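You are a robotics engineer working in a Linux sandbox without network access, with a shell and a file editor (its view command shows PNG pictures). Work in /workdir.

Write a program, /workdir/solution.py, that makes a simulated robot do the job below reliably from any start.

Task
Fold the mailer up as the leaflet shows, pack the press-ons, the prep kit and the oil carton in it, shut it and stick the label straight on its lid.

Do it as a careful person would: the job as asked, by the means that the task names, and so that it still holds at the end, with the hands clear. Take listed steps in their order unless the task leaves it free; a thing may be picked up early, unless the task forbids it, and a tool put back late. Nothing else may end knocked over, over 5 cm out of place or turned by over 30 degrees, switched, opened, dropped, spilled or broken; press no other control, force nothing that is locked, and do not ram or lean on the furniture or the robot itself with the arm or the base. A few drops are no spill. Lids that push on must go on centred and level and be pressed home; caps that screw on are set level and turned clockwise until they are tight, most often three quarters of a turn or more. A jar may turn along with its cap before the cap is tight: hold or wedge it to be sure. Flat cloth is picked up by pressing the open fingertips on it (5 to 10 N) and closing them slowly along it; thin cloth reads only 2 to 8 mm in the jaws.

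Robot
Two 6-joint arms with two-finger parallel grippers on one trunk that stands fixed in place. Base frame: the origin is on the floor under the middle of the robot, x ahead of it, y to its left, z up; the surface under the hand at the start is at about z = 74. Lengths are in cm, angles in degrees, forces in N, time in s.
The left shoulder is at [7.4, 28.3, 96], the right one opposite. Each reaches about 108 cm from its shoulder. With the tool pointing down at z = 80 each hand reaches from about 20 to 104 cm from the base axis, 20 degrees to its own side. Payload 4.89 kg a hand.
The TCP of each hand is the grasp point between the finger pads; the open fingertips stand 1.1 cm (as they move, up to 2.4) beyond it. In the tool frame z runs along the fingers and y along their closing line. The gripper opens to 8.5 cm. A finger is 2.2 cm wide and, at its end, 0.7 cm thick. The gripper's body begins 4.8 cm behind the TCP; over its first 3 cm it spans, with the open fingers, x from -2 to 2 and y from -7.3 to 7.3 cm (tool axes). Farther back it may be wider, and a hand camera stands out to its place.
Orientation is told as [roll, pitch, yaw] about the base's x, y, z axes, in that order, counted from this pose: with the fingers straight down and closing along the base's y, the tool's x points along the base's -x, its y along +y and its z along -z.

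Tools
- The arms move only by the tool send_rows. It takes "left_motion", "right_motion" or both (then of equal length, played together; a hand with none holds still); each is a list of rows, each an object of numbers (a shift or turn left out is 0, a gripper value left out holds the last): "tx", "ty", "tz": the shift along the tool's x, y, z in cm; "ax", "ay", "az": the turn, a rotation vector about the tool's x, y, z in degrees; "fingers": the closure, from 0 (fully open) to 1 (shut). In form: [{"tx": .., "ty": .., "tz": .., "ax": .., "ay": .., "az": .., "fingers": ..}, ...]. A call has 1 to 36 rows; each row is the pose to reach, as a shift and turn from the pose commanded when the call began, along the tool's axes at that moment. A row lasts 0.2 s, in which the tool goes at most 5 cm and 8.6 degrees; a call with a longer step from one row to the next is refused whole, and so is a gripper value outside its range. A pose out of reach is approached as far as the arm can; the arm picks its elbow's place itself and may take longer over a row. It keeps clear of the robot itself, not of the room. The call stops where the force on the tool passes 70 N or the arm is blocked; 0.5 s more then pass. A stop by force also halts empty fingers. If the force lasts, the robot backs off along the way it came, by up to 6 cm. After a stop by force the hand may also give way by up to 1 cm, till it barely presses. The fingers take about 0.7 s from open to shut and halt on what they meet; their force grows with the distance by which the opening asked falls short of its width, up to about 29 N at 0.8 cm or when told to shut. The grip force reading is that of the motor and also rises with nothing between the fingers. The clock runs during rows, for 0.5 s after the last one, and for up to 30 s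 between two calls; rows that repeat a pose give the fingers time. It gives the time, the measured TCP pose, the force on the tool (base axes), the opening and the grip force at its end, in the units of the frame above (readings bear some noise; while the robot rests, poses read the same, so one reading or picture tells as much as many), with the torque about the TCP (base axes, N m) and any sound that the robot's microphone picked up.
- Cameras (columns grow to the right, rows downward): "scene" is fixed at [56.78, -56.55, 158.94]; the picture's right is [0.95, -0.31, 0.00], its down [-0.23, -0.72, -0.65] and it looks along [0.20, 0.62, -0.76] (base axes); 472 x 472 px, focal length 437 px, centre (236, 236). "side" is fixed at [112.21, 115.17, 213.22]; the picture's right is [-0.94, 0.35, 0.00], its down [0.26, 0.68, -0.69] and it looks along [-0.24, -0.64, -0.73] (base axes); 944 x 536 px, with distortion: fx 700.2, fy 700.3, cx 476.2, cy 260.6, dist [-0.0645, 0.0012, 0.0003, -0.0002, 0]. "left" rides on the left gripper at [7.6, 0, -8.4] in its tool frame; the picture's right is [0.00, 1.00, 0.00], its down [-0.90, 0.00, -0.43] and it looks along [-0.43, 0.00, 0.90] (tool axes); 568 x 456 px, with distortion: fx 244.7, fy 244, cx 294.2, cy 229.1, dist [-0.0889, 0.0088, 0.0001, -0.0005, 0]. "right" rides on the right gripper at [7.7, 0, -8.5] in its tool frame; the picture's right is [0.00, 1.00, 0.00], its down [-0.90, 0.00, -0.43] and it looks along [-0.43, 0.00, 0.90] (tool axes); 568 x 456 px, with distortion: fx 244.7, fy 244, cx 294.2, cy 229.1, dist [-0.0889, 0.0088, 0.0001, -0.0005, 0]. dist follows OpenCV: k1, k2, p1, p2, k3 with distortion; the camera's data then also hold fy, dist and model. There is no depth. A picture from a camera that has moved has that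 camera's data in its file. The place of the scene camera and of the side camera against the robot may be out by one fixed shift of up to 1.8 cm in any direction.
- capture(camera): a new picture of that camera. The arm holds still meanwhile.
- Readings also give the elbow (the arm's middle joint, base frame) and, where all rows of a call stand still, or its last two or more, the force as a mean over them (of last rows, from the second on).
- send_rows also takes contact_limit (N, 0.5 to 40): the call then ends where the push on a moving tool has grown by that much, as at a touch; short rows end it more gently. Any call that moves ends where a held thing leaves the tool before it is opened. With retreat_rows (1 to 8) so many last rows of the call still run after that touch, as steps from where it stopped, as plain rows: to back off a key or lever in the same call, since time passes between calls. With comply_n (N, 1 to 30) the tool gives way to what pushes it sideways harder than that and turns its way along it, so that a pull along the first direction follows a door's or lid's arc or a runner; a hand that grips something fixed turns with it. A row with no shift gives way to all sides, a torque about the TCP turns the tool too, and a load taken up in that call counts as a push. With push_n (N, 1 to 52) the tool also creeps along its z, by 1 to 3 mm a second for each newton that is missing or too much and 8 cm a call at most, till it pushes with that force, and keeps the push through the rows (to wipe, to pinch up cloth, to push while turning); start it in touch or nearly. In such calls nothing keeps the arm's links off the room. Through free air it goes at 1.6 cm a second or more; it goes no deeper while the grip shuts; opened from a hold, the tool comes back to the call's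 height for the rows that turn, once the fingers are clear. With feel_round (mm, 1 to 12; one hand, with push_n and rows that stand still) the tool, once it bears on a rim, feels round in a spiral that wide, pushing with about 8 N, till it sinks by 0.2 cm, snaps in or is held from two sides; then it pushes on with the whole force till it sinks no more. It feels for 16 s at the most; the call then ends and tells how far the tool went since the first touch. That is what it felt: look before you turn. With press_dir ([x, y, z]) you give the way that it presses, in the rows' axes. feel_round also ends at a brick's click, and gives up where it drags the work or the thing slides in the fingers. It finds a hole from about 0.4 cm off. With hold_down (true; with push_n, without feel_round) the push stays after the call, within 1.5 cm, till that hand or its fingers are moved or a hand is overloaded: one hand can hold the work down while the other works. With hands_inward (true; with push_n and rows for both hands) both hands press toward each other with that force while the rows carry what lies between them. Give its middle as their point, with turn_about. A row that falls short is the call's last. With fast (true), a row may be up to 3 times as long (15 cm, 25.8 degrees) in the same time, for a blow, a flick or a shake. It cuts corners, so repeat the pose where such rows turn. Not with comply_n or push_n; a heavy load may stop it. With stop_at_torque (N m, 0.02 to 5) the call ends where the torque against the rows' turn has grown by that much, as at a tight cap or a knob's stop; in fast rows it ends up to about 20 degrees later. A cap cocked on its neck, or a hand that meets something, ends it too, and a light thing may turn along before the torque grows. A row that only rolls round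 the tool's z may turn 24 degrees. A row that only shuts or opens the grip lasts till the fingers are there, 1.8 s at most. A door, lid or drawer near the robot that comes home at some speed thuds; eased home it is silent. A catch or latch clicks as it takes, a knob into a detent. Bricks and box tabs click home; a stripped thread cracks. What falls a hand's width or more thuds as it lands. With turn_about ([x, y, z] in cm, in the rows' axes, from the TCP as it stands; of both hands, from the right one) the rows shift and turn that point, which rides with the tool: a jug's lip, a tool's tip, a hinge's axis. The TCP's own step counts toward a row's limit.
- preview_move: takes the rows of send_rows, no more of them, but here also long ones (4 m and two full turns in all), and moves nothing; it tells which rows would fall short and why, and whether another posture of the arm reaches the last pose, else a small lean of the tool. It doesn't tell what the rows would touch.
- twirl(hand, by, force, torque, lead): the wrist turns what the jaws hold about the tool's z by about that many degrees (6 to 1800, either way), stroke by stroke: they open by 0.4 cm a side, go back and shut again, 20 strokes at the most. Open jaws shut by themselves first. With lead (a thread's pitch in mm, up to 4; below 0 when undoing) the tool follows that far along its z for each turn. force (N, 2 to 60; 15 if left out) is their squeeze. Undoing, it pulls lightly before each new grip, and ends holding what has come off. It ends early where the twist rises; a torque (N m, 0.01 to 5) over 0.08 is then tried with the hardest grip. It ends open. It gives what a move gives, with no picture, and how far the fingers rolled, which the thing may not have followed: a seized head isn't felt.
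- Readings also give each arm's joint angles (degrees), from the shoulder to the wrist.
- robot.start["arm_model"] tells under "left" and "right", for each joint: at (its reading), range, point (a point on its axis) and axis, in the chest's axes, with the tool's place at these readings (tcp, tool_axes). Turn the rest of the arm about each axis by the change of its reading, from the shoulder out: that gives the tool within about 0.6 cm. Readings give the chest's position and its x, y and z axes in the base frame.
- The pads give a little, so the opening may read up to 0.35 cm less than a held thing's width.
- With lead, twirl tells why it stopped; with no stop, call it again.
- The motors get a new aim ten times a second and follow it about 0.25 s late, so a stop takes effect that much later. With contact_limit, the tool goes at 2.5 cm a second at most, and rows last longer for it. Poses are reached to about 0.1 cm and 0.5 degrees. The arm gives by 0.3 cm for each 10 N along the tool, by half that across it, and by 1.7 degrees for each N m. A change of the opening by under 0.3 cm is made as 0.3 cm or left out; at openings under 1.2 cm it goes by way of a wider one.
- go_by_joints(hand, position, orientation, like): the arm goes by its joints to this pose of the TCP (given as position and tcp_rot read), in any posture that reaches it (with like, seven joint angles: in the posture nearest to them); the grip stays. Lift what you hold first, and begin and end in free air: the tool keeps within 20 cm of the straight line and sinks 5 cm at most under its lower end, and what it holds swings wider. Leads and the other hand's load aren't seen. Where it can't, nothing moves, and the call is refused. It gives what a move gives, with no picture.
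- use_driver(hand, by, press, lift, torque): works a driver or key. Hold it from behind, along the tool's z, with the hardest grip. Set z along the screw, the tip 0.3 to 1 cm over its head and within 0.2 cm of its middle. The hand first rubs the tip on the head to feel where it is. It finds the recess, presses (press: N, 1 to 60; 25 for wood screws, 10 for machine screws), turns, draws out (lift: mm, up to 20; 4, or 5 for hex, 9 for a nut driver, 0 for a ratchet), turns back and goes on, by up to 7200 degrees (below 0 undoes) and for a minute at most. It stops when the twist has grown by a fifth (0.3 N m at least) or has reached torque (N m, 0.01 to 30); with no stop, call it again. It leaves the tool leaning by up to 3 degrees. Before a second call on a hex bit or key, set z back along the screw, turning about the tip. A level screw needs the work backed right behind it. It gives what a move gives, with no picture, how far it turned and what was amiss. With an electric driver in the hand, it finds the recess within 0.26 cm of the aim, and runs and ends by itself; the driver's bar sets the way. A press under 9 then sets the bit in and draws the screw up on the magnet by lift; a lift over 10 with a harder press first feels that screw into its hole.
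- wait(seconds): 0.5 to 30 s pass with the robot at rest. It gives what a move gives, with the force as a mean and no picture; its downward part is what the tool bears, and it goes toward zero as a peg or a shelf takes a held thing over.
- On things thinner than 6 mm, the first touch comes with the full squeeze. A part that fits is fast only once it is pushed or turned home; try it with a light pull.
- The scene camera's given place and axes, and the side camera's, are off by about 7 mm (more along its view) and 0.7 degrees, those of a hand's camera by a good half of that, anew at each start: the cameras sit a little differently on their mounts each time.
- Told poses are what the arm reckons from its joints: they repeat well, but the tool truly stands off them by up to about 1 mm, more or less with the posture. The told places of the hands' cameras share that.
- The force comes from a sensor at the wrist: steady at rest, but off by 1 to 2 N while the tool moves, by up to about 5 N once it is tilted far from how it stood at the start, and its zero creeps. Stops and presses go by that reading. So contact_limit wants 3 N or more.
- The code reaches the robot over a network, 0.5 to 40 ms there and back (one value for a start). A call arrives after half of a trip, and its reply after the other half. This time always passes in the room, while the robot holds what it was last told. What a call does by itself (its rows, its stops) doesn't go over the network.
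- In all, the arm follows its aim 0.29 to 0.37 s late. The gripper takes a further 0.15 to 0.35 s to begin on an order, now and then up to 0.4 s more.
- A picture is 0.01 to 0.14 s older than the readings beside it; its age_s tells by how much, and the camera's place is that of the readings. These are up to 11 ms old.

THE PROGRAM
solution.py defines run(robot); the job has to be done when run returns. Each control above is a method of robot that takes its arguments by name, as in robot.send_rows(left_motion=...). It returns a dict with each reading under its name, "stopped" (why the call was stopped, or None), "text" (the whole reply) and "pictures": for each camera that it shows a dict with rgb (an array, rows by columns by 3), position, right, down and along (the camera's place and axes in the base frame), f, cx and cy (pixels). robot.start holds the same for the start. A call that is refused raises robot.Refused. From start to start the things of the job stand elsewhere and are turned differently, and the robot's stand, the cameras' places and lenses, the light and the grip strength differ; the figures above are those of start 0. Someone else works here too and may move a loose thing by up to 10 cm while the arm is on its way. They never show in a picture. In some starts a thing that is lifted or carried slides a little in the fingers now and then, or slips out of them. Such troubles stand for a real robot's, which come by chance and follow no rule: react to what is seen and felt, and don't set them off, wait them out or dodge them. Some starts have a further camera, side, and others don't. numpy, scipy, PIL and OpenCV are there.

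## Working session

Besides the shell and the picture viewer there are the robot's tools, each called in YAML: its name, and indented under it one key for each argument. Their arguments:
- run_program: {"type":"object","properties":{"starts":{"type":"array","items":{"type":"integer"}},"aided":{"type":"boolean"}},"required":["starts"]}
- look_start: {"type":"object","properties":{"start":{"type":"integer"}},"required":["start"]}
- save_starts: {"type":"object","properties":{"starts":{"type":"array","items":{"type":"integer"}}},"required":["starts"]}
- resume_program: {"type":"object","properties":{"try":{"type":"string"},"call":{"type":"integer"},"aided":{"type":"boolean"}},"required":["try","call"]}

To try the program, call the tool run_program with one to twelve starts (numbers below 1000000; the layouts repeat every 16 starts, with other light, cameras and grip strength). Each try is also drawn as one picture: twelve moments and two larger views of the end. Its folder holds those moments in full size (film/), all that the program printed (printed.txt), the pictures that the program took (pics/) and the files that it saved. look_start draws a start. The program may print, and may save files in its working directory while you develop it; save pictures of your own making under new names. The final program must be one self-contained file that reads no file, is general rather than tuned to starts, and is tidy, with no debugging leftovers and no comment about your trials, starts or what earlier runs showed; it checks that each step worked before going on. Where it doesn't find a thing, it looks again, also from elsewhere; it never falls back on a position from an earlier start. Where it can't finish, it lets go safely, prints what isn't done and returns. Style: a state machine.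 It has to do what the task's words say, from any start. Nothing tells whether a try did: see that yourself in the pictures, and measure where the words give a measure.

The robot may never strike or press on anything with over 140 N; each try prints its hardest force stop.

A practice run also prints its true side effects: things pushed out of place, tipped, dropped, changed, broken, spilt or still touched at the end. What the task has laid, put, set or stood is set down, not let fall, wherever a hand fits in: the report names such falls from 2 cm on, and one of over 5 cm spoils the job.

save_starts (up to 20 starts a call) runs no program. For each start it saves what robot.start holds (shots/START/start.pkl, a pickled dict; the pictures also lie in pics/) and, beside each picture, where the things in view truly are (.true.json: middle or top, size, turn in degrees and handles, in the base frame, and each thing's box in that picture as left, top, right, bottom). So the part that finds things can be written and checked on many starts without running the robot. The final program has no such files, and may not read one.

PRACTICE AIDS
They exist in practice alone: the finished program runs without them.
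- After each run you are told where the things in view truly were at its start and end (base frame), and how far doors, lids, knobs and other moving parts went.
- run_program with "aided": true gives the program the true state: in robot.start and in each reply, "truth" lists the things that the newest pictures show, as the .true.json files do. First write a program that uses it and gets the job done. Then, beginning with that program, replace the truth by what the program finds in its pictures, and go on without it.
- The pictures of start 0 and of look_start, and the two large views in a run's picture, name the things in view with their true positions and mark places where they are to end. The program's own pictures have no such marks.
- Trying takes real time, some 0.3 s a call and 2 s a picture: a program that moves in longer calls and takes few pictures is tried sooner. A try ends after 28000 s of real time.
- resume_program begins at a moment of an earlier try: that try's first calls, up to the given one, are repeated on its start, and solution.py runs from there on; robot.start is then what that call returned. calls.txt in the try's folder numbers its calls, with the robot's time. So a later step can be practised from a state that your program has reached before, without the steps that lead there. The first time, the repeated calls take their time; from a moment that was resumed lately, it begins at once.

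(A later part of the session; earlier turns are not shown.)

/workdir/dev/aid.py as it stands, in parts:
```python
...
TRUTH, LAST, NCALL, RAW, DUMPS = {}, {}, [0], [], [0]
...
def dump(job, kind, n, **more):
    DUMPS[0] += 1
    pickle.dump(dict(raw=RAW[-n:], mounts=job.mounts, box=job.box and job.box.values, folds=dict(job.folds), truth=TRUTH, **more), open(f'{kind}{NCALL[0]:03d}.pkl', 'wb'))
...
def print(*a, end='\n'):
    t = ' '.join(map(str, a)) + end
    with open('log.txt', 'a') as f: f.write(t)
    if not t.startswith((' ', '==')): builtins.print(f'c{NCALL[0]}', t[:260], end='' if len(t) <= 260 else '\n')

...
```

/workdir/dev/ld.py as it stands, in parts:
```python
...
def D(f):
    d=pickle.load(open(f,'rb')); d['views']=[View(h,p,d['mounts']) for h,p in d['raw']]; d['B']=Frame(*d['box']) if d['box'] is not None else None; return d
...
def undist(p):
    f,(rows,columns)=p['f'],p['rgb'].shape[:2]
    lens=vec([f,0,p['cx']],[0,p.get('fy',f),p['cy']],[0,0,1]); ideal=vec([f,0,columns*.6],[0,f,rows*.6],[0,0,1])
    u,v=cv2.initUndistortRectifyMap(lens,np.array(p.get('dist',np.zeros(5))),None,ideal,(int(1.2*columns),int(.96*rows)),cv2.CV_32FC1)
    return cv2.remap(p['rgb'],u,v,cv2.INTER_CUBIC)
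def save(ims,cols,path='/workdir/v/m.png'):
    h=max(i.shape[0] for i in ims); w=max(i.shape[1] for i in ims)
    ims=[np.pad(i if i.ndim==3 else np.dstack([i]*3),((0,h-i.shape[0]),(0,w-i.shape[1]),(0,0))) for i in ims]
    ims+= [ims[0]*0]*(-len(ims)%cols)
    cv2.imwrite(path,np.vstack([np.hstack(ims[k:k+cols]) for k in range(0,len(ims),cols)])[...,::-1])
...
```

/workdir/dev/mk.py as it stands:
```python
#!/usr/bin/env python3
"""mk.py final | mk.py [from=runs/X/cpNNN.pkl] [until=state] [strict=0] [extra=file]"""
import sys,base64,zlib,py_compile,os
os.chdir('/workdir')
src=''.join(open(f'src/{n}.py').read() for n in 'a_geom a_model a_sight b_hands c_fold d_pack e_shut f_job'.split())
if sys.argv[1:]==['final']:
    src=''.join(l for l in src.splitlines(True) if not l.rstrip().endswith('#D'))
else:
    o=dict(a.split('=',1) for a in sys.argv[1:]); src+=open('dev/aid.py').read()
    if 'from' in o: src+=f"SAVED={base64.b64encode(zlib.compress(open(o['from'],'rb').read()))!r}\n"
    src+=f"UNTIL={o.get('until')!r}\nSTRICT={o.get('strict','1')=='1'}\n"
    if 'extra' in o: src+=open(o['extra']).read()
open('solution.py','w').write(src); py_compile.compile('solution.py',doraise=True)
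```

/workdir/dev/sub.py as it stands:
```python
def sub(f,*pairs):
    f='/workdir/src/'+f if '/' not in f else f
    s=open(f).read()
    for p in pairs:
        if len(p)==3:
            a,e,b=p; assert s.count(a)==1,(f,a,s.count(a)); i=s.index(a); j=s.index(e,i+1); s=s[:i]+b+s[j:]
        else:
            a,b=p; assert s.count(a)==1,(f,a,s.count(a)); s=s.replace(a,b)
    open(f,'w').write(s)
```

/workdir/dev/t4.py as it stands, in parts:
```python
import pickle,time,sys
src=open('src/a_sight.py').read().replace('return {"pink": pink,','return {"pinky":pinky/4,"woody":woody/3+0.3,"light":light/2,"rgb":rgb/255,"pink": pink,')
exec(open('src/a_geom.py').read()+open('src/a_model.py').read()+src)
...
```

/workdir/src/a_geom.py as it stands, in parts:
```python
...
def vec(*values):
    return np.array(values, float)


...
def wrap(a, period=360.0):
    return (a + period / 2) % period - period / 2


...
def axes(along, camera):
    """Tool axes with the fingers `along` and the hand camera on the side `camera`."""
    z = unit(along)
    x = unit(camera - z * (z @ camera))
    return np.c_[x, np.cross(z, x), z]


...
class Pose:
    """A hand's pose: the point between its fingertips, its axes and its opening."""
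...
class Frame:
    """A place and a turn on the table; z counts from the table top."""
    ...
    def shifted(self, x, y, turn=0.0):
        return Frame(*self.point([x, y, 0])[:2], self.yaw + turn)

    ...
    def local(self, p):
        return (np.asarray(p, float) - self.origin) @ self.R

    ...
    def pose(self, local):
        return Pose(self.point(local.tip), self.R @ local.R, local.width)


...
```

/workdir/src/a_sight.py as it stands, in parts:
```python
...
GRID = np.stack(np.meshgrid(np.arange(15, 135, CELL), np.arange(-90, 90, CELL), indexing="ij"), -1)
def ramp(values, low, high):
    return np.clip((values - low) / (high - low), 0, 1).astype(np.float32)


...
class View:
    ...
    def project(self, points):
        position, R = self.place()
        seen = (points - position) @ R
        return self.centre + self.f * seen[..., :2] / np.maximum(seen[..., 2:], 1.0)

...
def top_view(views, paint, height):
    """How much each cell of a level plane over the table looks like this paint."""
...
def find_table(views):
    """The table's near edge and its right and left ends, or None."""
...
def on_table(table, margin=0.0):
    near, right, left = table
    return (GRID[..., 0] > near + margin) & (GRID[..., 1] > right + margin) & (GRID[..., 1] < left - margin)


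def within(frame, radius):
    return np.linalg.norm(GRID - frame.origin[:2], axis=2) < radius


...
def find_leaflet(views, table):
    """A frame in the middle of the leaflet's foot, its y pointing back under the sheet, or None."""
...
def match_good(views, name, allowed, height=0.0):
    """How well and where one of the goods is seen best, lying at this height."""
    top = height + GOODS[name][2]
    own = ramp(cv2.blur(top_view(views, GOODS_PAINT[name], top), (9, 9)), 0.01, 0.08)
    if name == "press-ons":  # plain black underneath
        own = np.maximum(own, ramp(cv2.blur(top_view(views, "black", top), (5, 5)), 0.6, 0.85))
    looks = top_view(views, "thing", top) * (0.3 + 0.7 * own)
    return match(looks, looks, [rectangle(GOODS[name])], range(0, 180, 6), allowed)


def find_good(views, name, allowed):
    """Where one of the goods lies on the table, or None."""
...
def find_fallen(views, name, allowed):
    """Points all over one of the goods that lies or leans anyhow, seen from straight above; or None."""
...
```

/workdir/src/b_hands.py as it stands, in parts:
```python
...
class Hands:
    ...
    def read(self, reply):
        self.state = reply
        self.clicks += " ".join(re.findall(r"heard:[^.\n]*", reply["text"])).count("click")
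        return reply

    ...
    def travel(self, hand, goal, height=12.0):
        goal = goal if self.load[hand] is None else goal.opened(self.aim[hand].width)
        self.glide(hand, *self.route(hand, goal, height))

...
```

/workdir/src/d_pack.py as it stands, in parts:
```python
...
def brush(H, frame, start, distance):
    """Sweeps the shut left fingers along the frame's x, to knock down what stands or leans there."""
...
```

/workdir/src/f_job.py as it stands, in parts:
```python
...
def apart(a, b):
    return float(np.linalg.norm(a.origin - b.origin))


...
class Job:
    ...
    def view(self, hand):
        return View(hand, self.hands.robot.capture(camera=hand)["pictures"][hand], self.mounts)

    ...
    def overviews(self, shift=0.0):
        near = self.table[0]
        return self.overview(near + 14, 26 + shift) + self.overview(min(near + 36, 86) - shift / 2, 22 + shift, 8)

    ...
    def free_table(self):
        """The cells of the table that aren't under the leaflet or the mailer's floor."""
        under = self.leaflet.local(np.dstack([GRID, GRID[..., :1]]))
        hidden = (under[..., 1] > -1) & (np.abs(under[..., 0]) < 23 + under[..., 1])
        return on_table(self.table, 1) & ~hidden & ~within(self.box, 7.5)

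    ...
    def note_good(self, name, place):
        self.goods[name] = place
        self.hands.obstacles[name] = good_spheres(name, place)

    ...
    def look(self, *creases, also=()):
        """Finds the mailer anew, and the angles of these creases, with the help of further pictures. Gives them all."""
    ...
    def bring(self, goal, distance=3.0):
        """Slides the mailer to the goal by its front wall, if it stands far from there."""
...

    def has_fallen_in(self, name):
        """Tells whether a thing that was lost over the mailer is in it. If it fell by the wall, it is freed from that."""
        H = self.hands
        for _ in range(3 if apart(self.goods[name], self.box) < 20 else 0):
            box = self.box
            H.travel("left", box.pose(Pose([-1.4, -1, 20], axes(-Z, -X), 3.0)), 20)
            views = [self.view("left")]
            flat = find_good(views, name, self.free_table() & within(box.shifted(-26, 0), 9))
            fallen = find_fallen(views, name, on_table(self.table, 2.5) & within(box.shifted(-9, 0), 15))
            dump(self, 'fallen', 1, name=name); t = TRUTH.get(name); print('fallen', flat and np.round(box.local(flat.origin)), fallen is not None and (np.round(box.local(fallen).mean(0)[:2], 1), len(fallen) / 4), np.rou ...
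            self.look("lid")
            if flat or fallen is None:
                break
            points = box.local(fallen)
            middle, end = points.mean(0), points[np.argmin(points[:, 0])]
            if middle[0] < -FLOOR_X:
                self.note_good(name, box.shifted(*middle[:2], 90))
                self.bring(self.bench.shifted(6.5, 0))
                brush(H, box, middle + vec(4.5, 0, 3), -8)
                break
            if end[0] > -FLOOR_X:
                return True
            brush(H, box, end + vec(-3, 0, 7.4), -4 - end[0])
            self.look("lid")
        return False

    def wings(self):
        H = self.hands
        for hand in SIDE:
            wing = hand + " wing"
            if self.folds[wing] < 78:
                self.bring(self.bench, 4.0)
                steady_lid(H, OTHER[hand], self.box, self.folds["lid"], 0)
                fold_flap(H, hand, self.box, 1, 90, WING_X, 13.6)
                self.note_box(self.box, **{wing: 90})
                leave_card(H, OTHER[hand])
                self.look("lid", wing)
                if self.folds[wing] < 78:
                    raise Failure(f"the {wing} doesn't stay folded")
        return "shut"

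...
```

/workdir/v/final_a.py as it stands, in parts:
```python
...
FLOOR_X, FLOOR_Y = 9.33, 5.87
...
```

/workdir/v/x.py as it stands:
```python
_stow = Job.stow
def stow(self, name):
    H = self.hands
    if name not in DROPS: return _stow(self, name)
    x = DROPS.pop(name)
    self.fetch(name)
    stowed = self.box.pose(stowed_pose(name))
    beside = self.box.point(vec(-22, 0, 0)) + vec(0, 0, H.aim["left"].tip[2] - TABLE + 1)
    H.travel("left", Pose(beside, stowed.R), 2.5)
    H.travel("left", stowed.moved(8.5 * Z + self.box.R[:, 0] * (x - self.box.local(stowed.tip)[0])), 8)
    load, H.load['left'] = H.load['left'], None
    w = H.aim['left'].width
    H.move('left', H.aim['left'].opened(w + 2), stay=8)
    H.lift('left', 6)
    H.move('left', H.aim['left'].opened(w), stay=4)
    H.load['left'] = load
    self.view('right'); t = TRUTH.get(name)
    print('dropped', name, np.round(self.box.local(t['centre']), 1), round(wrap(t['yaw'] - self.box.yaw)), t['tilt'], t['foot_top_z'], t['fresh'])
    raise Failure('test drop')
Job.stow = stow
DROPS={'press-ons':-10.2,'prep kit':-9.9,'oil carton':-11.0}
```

```bash
cd /workdir && ls runs/058_start48/*.pkl | xargs -n1 basename | tr '\n' ' '; cat > v/t2.py <<'EOF'
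exec(open('/workdir/dev/ld.py').read())
ims=[]
R='/workdir/runs/058_start48/'
fs=sorted(glob.glob(R+'fallen*.pkl'))[:1]+sorted(glob.glob(R+'nogood*.pkl'))[:2]
for f in fs:
    d=D(f); (h,p),v=d['raw'][0],d['views'][0]
    t=d['truth']['press-ons']; F=Frame(*t['centre'][:2],t['yaw'])
    c=v.project(np.array(t['centre'])).astype(int)
    crop=lambda im: cv2.resize(im[max(0,c[1]-90):c[1]+90,max(0,c[0]-90):c[0]+90],None,fx=1.2,fy=1.2,interpolation=cv2.INTER_CUBIC)
    ims+=[crop(undist(p))]+[crop((255*v.paint[k]*(.5+.5*v.clear)).astype(np.uint8)) for k in ('thing','black','white')]
    print(match_good(d['views'],'press-ons',within(F,5))[0])
save(ims,4)
EOF
python v/t2.py
```

```text
cp215.pkl cp232.pkl cp271.pkl cp312.pkl cp345.pkl fallen238.pkl fallen277.pkl good217.pkl look236.pkl look242.pkl look275.pkl look281.pkl look316.pkl look349.pkl nogood244.pkl nogood285.pkl nogood318.pkl nogood351.pkl 4.2489082261454314e-05
0.4715632200241089
0.41586318612098694
```

View /workdir/v/m.png

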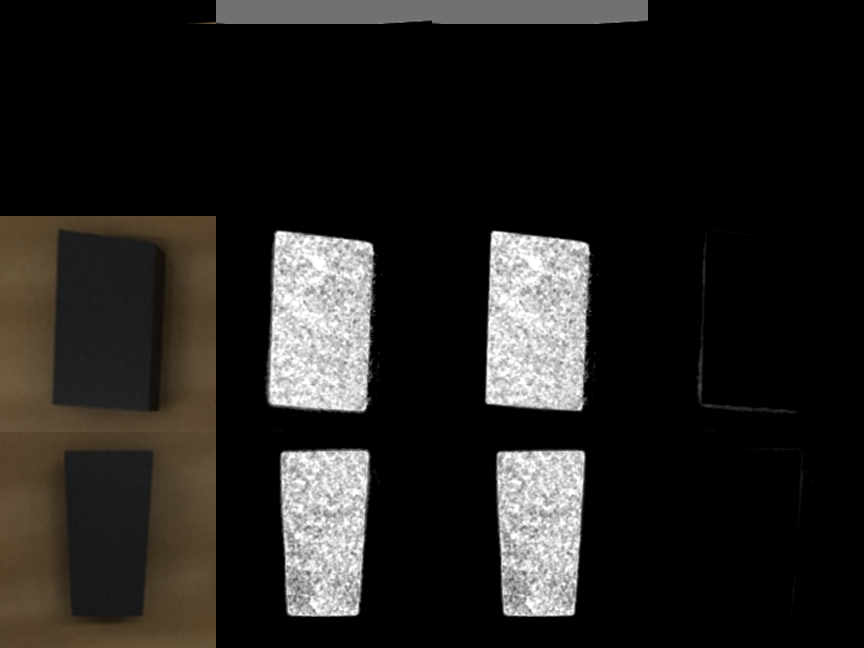

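```bash
cd /workdir && python - <<'EOF'
exec(open('dev/sub.py').read())
sub('a_sight.py',
('ramp(cv2.blur(top_view(views, "black", top), (5, 5)), 0.6, 0.85))','ramp(cv2.blur(top_view(views, "black", top), (3, 3)), 0.4, 0.65))'))
sub('f_job.py',
('    def has_fallen_in(self, name):','    def wings(self):','''    def has_fallen_in(self, name):
        """Tells whether a thing that was lost near the mailer is in it. One that fell by the wall is freed from that."""
        H = self.hands
        if apart(self.goods[name], self.box) > 20:
            return False
        if place := find_good(self.overviews(), name, self.free_table() & ~within(self.label, 9) & ~within(self.box, 19)):
            self.note_good(name, place)
            self.look("lid")
            return False
        for _ in range(3):
            box = self.box
            H.travel("left", box.pose(Pose([-1.4, -1, 20], axes(-Z, -X), 3.0)), 28)
            fallen = find_fallen([self.view("left")], name, on_table(self.table, 2.5) & within(box.shifted(-9, 0), 15))
            dump(self, 'fallen', 1, name=name); t = TRUTH.get(name); print('fallen', fallen is not None and (np.round(box.local(fallen).mean(0)[:2], 1), len(fallen) / 4), np.round(self.box.local(t['centre']), 1), round(wrap(t['yaw'] - self.box.yaw)), t['tilt'], t['foot_top_z'], t['fresh'])  #D
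            self.look("lid")
            if fallen is None:
                break
            points = box.local(fallen)
            middle, end = points.mean(0), points[np.argmin(points[:, 0])]
            if middle[0] < -FLOOR_X:
                self.note_good(name, box.shifted(*middle[:2], 90))
                self.bring(self.bench.shifted(6.5, 0))
                brush(H, box, middle + vec(4.5, 0, 3), -8)
                break
            if end[0] > -FLOOR_X:
                return True
            brush(H, box, end + vec(-3, 0, 7.4), -4 - end[0])
            self.look("lid")
        return False

'''))
EOF
python v/t2.py; cat > v/t3.py <<'EOF'
exec(open('/workdir/dev/ld.py').read())
res=[]
for f in sorted(glob.glob('/workdir/runs/056_*/all*.pkl')+glob.glob('/workdir/runs/049_*/all*.pkl')):
    d=D(f); V=d['views'][:6]; T=d['truth']; t=T['press-ons']; F=Frame(*t['centre'][:2],t['yaw'])
    tb=find_table(V[:2]); lf=find_leaflet(V,tb)
    under=lf.local(np.dstack([GRID,GRID[...,:1]])); hidden=(under[...,1]>-1)&(np.abs(under[...,0])<23+under[...,1])
    ok=on_table(tb,1)&~hidden&~within(d['B'],7.5)&~within(Frame(*T['label']['centre'][:2],0),9)
    s,_=match_good(V[2:],'press-ons',ok&within(F,3)); s2,p=match_good(V[2:],'press-ons',ok&~within(F,7))
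    res.append(f"{f.split('/')[-2][-3:]}:{s:.2f}/{s2:.2f}")
print(*res)
EOF
python v/t3.py
python dev/mk.py from=runs/049_start48/cp215.pkl until=take\ label strict=0 extra=v/x.py
```

```text
4.2489082261454314e-05
0.6602327823638916
0.6258662343025208
t48:0.63/0.23 t49:0.67/0.53 t54:0.58/0.19 t56:0.62/0.47 t57:0.75/0.43 t59:0.74/0.57 t61:0.58/0.29 t63:0.74/0.62 112:0.74/0.21 113:0.73/0.47 114:0.72/0.41 115:0.70/0.52 116:0.70/0.19 117:0.75/0.47 118:0.60/0.19 119:0.70/0.21 120:0.62/0.43 121:0.71/0.41 122:0.75/0.47 123:0.71/0.57
```

resume_program:
  try: "049_start48"
  call: 215
  aided: true

```text
start 48: the program ran to its end; ended at 983 s after 324 calls; force stops 0; side effects: oil carton was let fall 5 cm into its place; picture: runs/059_start48/film.png
truly, at the start (base frame, cm): mailer middle [74.9, 5.5, 74.1], turned -108.0 degrees; press-ons middle [65.2, 43.6, 74.8], turned 152.0 degrees; mailer inside top [75.2, 5.3, 74.3], turned -108.0 degrees; prep kit middle [92.0, 29.4, 74.8], turned 131.0 degrees; oil carton middle [70.0, 31.4, 74.9], turned 37.0 degrees; label middle [89.5, -34.0, 81.5], turned -123.0 degrees; mailer right front ear middle [62.7, -2.8, 74.1], turned to -0.0 degrees (shut 90.0, open 0.0); mailer right inner wall middle [68.8, -13.3, 74.1], turned to 0.0 degrees (shut 90.0, open 0.0); mailer right wall top middle [69.9, -10.0, 74.1], turned to 0.0 degrees (shut 90.0, open 0.0); mailer right outer wall middle [71.0, -6.5, 74.1], turned to -0.0 degrees (shut 90.0, open 0.0); mailer front wall middle [66.2, 8.2, 74.1], turned to 0.0 degrees (shut 90.0, open 0.0); mailer right back ear middle [79.9, -8.4, 74.1], turned to 0.0 degrees (shut 90.0, open 0.0); mailer back wall middle [83.6, 2.6, 74.1], turned to -0.0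 degrees (shut 90.0, open 0.0); mailer left front ear middle [69.8, 19.3, 74.1], turned to -0.0 degrees (shut 90.0, open 0.0); mailer right lid wing middle [88.9, -10.2, 74.1], turned to 0.0 degrees (shut 90.0, open 0.0); mailer left inner wall middle [80.9, 24.2, 74.1], turned to 0.0 degrees (shut 90.0, open 0.0)
truly, at the end (base frame, cm): mailer middle [65.2, -5.3, 74.1], turned -93.0 degrees; press-ons middle [66.0, -1.0, 75.1], turned 174.0 degrees; mailer inside top [65.6, -5.3, 74.3], turned -93.0 degrees; prep kit middle [67.3, 5.9, 74.8], turned -3.0 degrees; oil carton middle [60.2, 5.4, 79.8], turned 87.0 degrees; label middle [89.5, -34.0, 81.5], turned -123.0 degrees; mailer right lid wing middle [70.2, -16.2, 86.4], turned to 0.8 degrees (shut 90.0, open 0.0); label feeder middle [91.8, -35.5, 77.7], turned -123.0 degrees
truly, parts that move: mailer right front ear turns from 90 (shut) to 0 (open) degrees: -0 at the start, -0 to 89.5 on the way, 89.5 at the end; mailer right inner wall turns from 90 (shut) to 0 (open) degrees: 0 at the start, 0 to 86.3 on the way, 86.3 at the end; mailer right wall top turns from 90 (shut) to 0 (open) degrees: 0 at the start, 0 to 93.3 on the way, 93.1 at the end; mailer right outer wall turns from 90 (shut) to 0 (open) degrees: -0 at the start, -0 to 89.6 on the way, 89.6 at the end; mailer front wall turns from 90 (shut) to 0 (open) degrees: 0 at the start, 0 to 90 on the way, 90 at the end; mailer right back ear turns from 90 (shut) to 0 (open) degrees: 0 at the start, 0 to 89.5 on the way, 89.5 at the end; mailer back wall turns from 90 (shut) to 0 (open) degrees: -0 at the start, -0 to 90.9 on the way, 90.7 at the end; mailer left front ear turns from 90 (shut) to 0 (open) degrees: -0 at the start, -0 to 89.5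 on the way, 89.5 at the end
c227 dropped press-ons [-19.8   1.9   0.8] -70 180 [74.0, 75.7] True
c227 pack: test drop
c267 pack: the press-ons isn't to be seen at its place in the mailer
c284 fallen (array([-3.5,  0.3]), 39.0) [-3.2  0.9  1.1] -90 180 [74.3, 76.0] True
c300 dropped prep kit [-12.5   0.4   0.8] 87 180 [74.0, 75.6] True
c300 pack: test drop
c319 fallen (array([-12.2,   0.3]), 29.5) [-12.5   0.4   0.8] 87 180 [74.0, 75.6] True
c370 dropped oil carton [-62.4  26.2   0.9] 113 0 [74.0, 75.8] True
c370 pack: test drop
c389 fallen (array([-10.3,  -2. ]), 12.0) [-62.3  26.3   0.9] 112 0 [74.0, 75.8] True
c408 NOT SEEN oil carton
c434 NOT SEEN oil carton
c460 NOT SEEN oil carton
c486 NOT SEEN oil carton
c512 NOT SEEN oil carton
c536 pack: the oil carton can't be picked up
c539 Not done: pack, wings, shut, take label, stick label, check
```

```bash
cd /workdir; ls; wc -l src/*.py
```

```text
__pycache__
dev
pics
runs
shots
solution.py
src
src_old
start0
v
  219 src/a_geom.py
   71 src/a_model.py
  382 src/a_sight.py
  150 src/b_hands.py
  308 src/c_fold.py
   94 src/d_pack.py
  168 src/e_shut.py
  507 src/f_job.py
 1899 total
```

```bash
cd /workdir; cat src/d_pack.py
```

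```text
# ---------------------------------------------------------------- packing

# in the mailer's frame: the middle of the underside, the heading of the camera's end, the roll about the long axis
STOWED = {"press-ons": (vec(-3.0, 0.45, BOARD), -90, 10), "prep kit": (vec(3.7, 0.5, BOARD), -90, -8),
          "oil carton": (vec(0.8, -2.0, 2.0), 180, 0)}
GRASP_LEAN = {"press-ons": 15, "prep kit": 15, "oil carton": 0}
# turns of the hand about a thing's long and short axes, by which the arm reaches farther
UPRIGHT = (0, 0)
TILTS = [UPRIGHT] + [(roll, pitch) for roll in (0, -8, 8) for pitch in (-30, -45)]


def good_spheres(name, place):
    length, width, height = GOODS[name]
    points = [(x, y, height - 0.8) for x in np.linspace(0.8 - length / 2, length / 2 - 0.8, 7)
              for y in np.linspace(0.8 - width / 2, width / 2 - 0.8, 3)]
    return np.c_[place.point(points), np.full(len(points), 1.0)]


def grasp(name, tilt=UPRIGHT):
    """Open fingers astride one of the goods, in its own frame, the wrist leaning along it."""
    R, width = rot(tilt[0] * X) @ axes(leaning(GRASP_LEAN[name] + tilt[1], 0), X), GOODS[name][1] + 2.2
    return Pose([0, 0, 0.35 + 1.1 * abs(R[2, 0]) + width / 2 * abs(R[2, 1])], R, width)


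def over_good(tilt=UPRIGHT):
    """The hand's camera over a thing, in the thing's frame."""
    return Pose([-6.0, 0, 13], axes(-Z, X), OPEN).turned(vec(tilt[0], tilt[1] / 2, 0), 0 * Z)


def grasp_room(H, name, place, tilt=UPRIGHT):
    """How much room the left hand has, in its joints and round it, to take a thing at this place."""
    around, poses = H.surroundings("left", without=(name,)), [place.pose(grasp(name, tilt)), place.pose(over_good(tilt))]
    return min(3.0, *(min(reach_margin("left", pose) / 8, gap(spheres("left", pose), around)) for pose in poses))


def handiest(H, name, place):
    """The thing's frame or its half turn, and the tilt, with which the hand takes it best."""
    def merit(option):
        frame, tilt = option
        room = grasp_room(H, name, frame, tilt)
        return min(room, 0.6) + 0.1 * room - 0.03 * frame.R[0, 0] - 0.3 * (tilt != UPRIGHT) - 0.2 * (tilt[0] != 0)

    return max(itertools.product([place, place.shifted(0, 0, 180)], TILTS), key=merit)


def pick(H, name, place, tilt):
    pose, width = place.pose(grasp(name, tilt)), GOODS[name][1]
    H.glide("left", pose.moved(2.2 * Z), step=3.0)
    if H.touch("left", pose, 6.0, 0.5):
        if H.aim["left"].tip[2] > pose.tip[2] + 0.6:
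            raise Failure(f"the fingers came down on something beside the {name}")
        H.lift("left", 0.25)
    if abs(H.grip("left", width - 1.0) - width + 0.1) > 0.45:
        raise Failure(f"the fingers missed the {name}")
    held = good_spheres(name, place)
    H.load["left"] = np.c_[(held[:, :3] - pose.tip) @ pose.R, held[:, 3]]
    H.obstacles[name] = held[:0]
    H.lift("left", 2.5)


def set_down(H, name, pose, above, nudge=None):
    """Lowers the held thing from this height till it rests, nudges it and lets go. Fails if it catches on the way."""
    pose = pose.opened(H.aim["left"].width)
    H.travel("left", pose.moved(above * Z), 2.5)
    if not H.touch("left", pose.moved(1.0 * Z), 4.0, 0.5):
        H.touch("left", pose.moved(-1.0 * Z), 3.5, 0.15)
    say(H, f'down {H.aim["left"].tip[2] - pose.tip[2]:.2f}', None, 'l', 'none')  #D
    if H.aim["left"].tip[2] > pose.tip[2] + 2.1:
        H.lift("left", 3)
        raise Failure(f"the {name} caught on something on the way down")
    H.load["left"] = None
    if nudge is not None:
        H.move("left", [H.aim["left"].moved(0.2 * Z), H.aim["left"].moved(0.2 * Z + nudge)], step=0.2)
    H.grip("left", GOODS[name][1] + 0.7)
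    H.lift("left", above, 2.0)


def brush(H, frame, start, distance):
    """Sweeps the shut left fingers along the frame's x, to knock down what stands or leans there."""
    finger = Pose(start, axes(leaning(20, -90), -X))
    H.travel("left", frame.pose(finger), 14)
    H.touch("left", frame.pose(finger.moved(distance * X)), 6.0, 0.5)
    say(H, 'brushed', frame, 'l', 'none')  #D
    H.lift("left", 6)


def stowed_pose(name):
    """The hand's pose in the mailer's frame when the thing that it holds comes to rest inside."""
    at, towards, roll = STOWED[name]
    turn, held = rot(towards * Z), grasp(name)
    held = Pose(at + turn @ held.tip, turn @ held.R, GOODS[name][1] - 1.0).turned(roll * Y, at)
    return held.moved(GOODS[name][1] / 2 * sin(abs(roll)) * Z)
```

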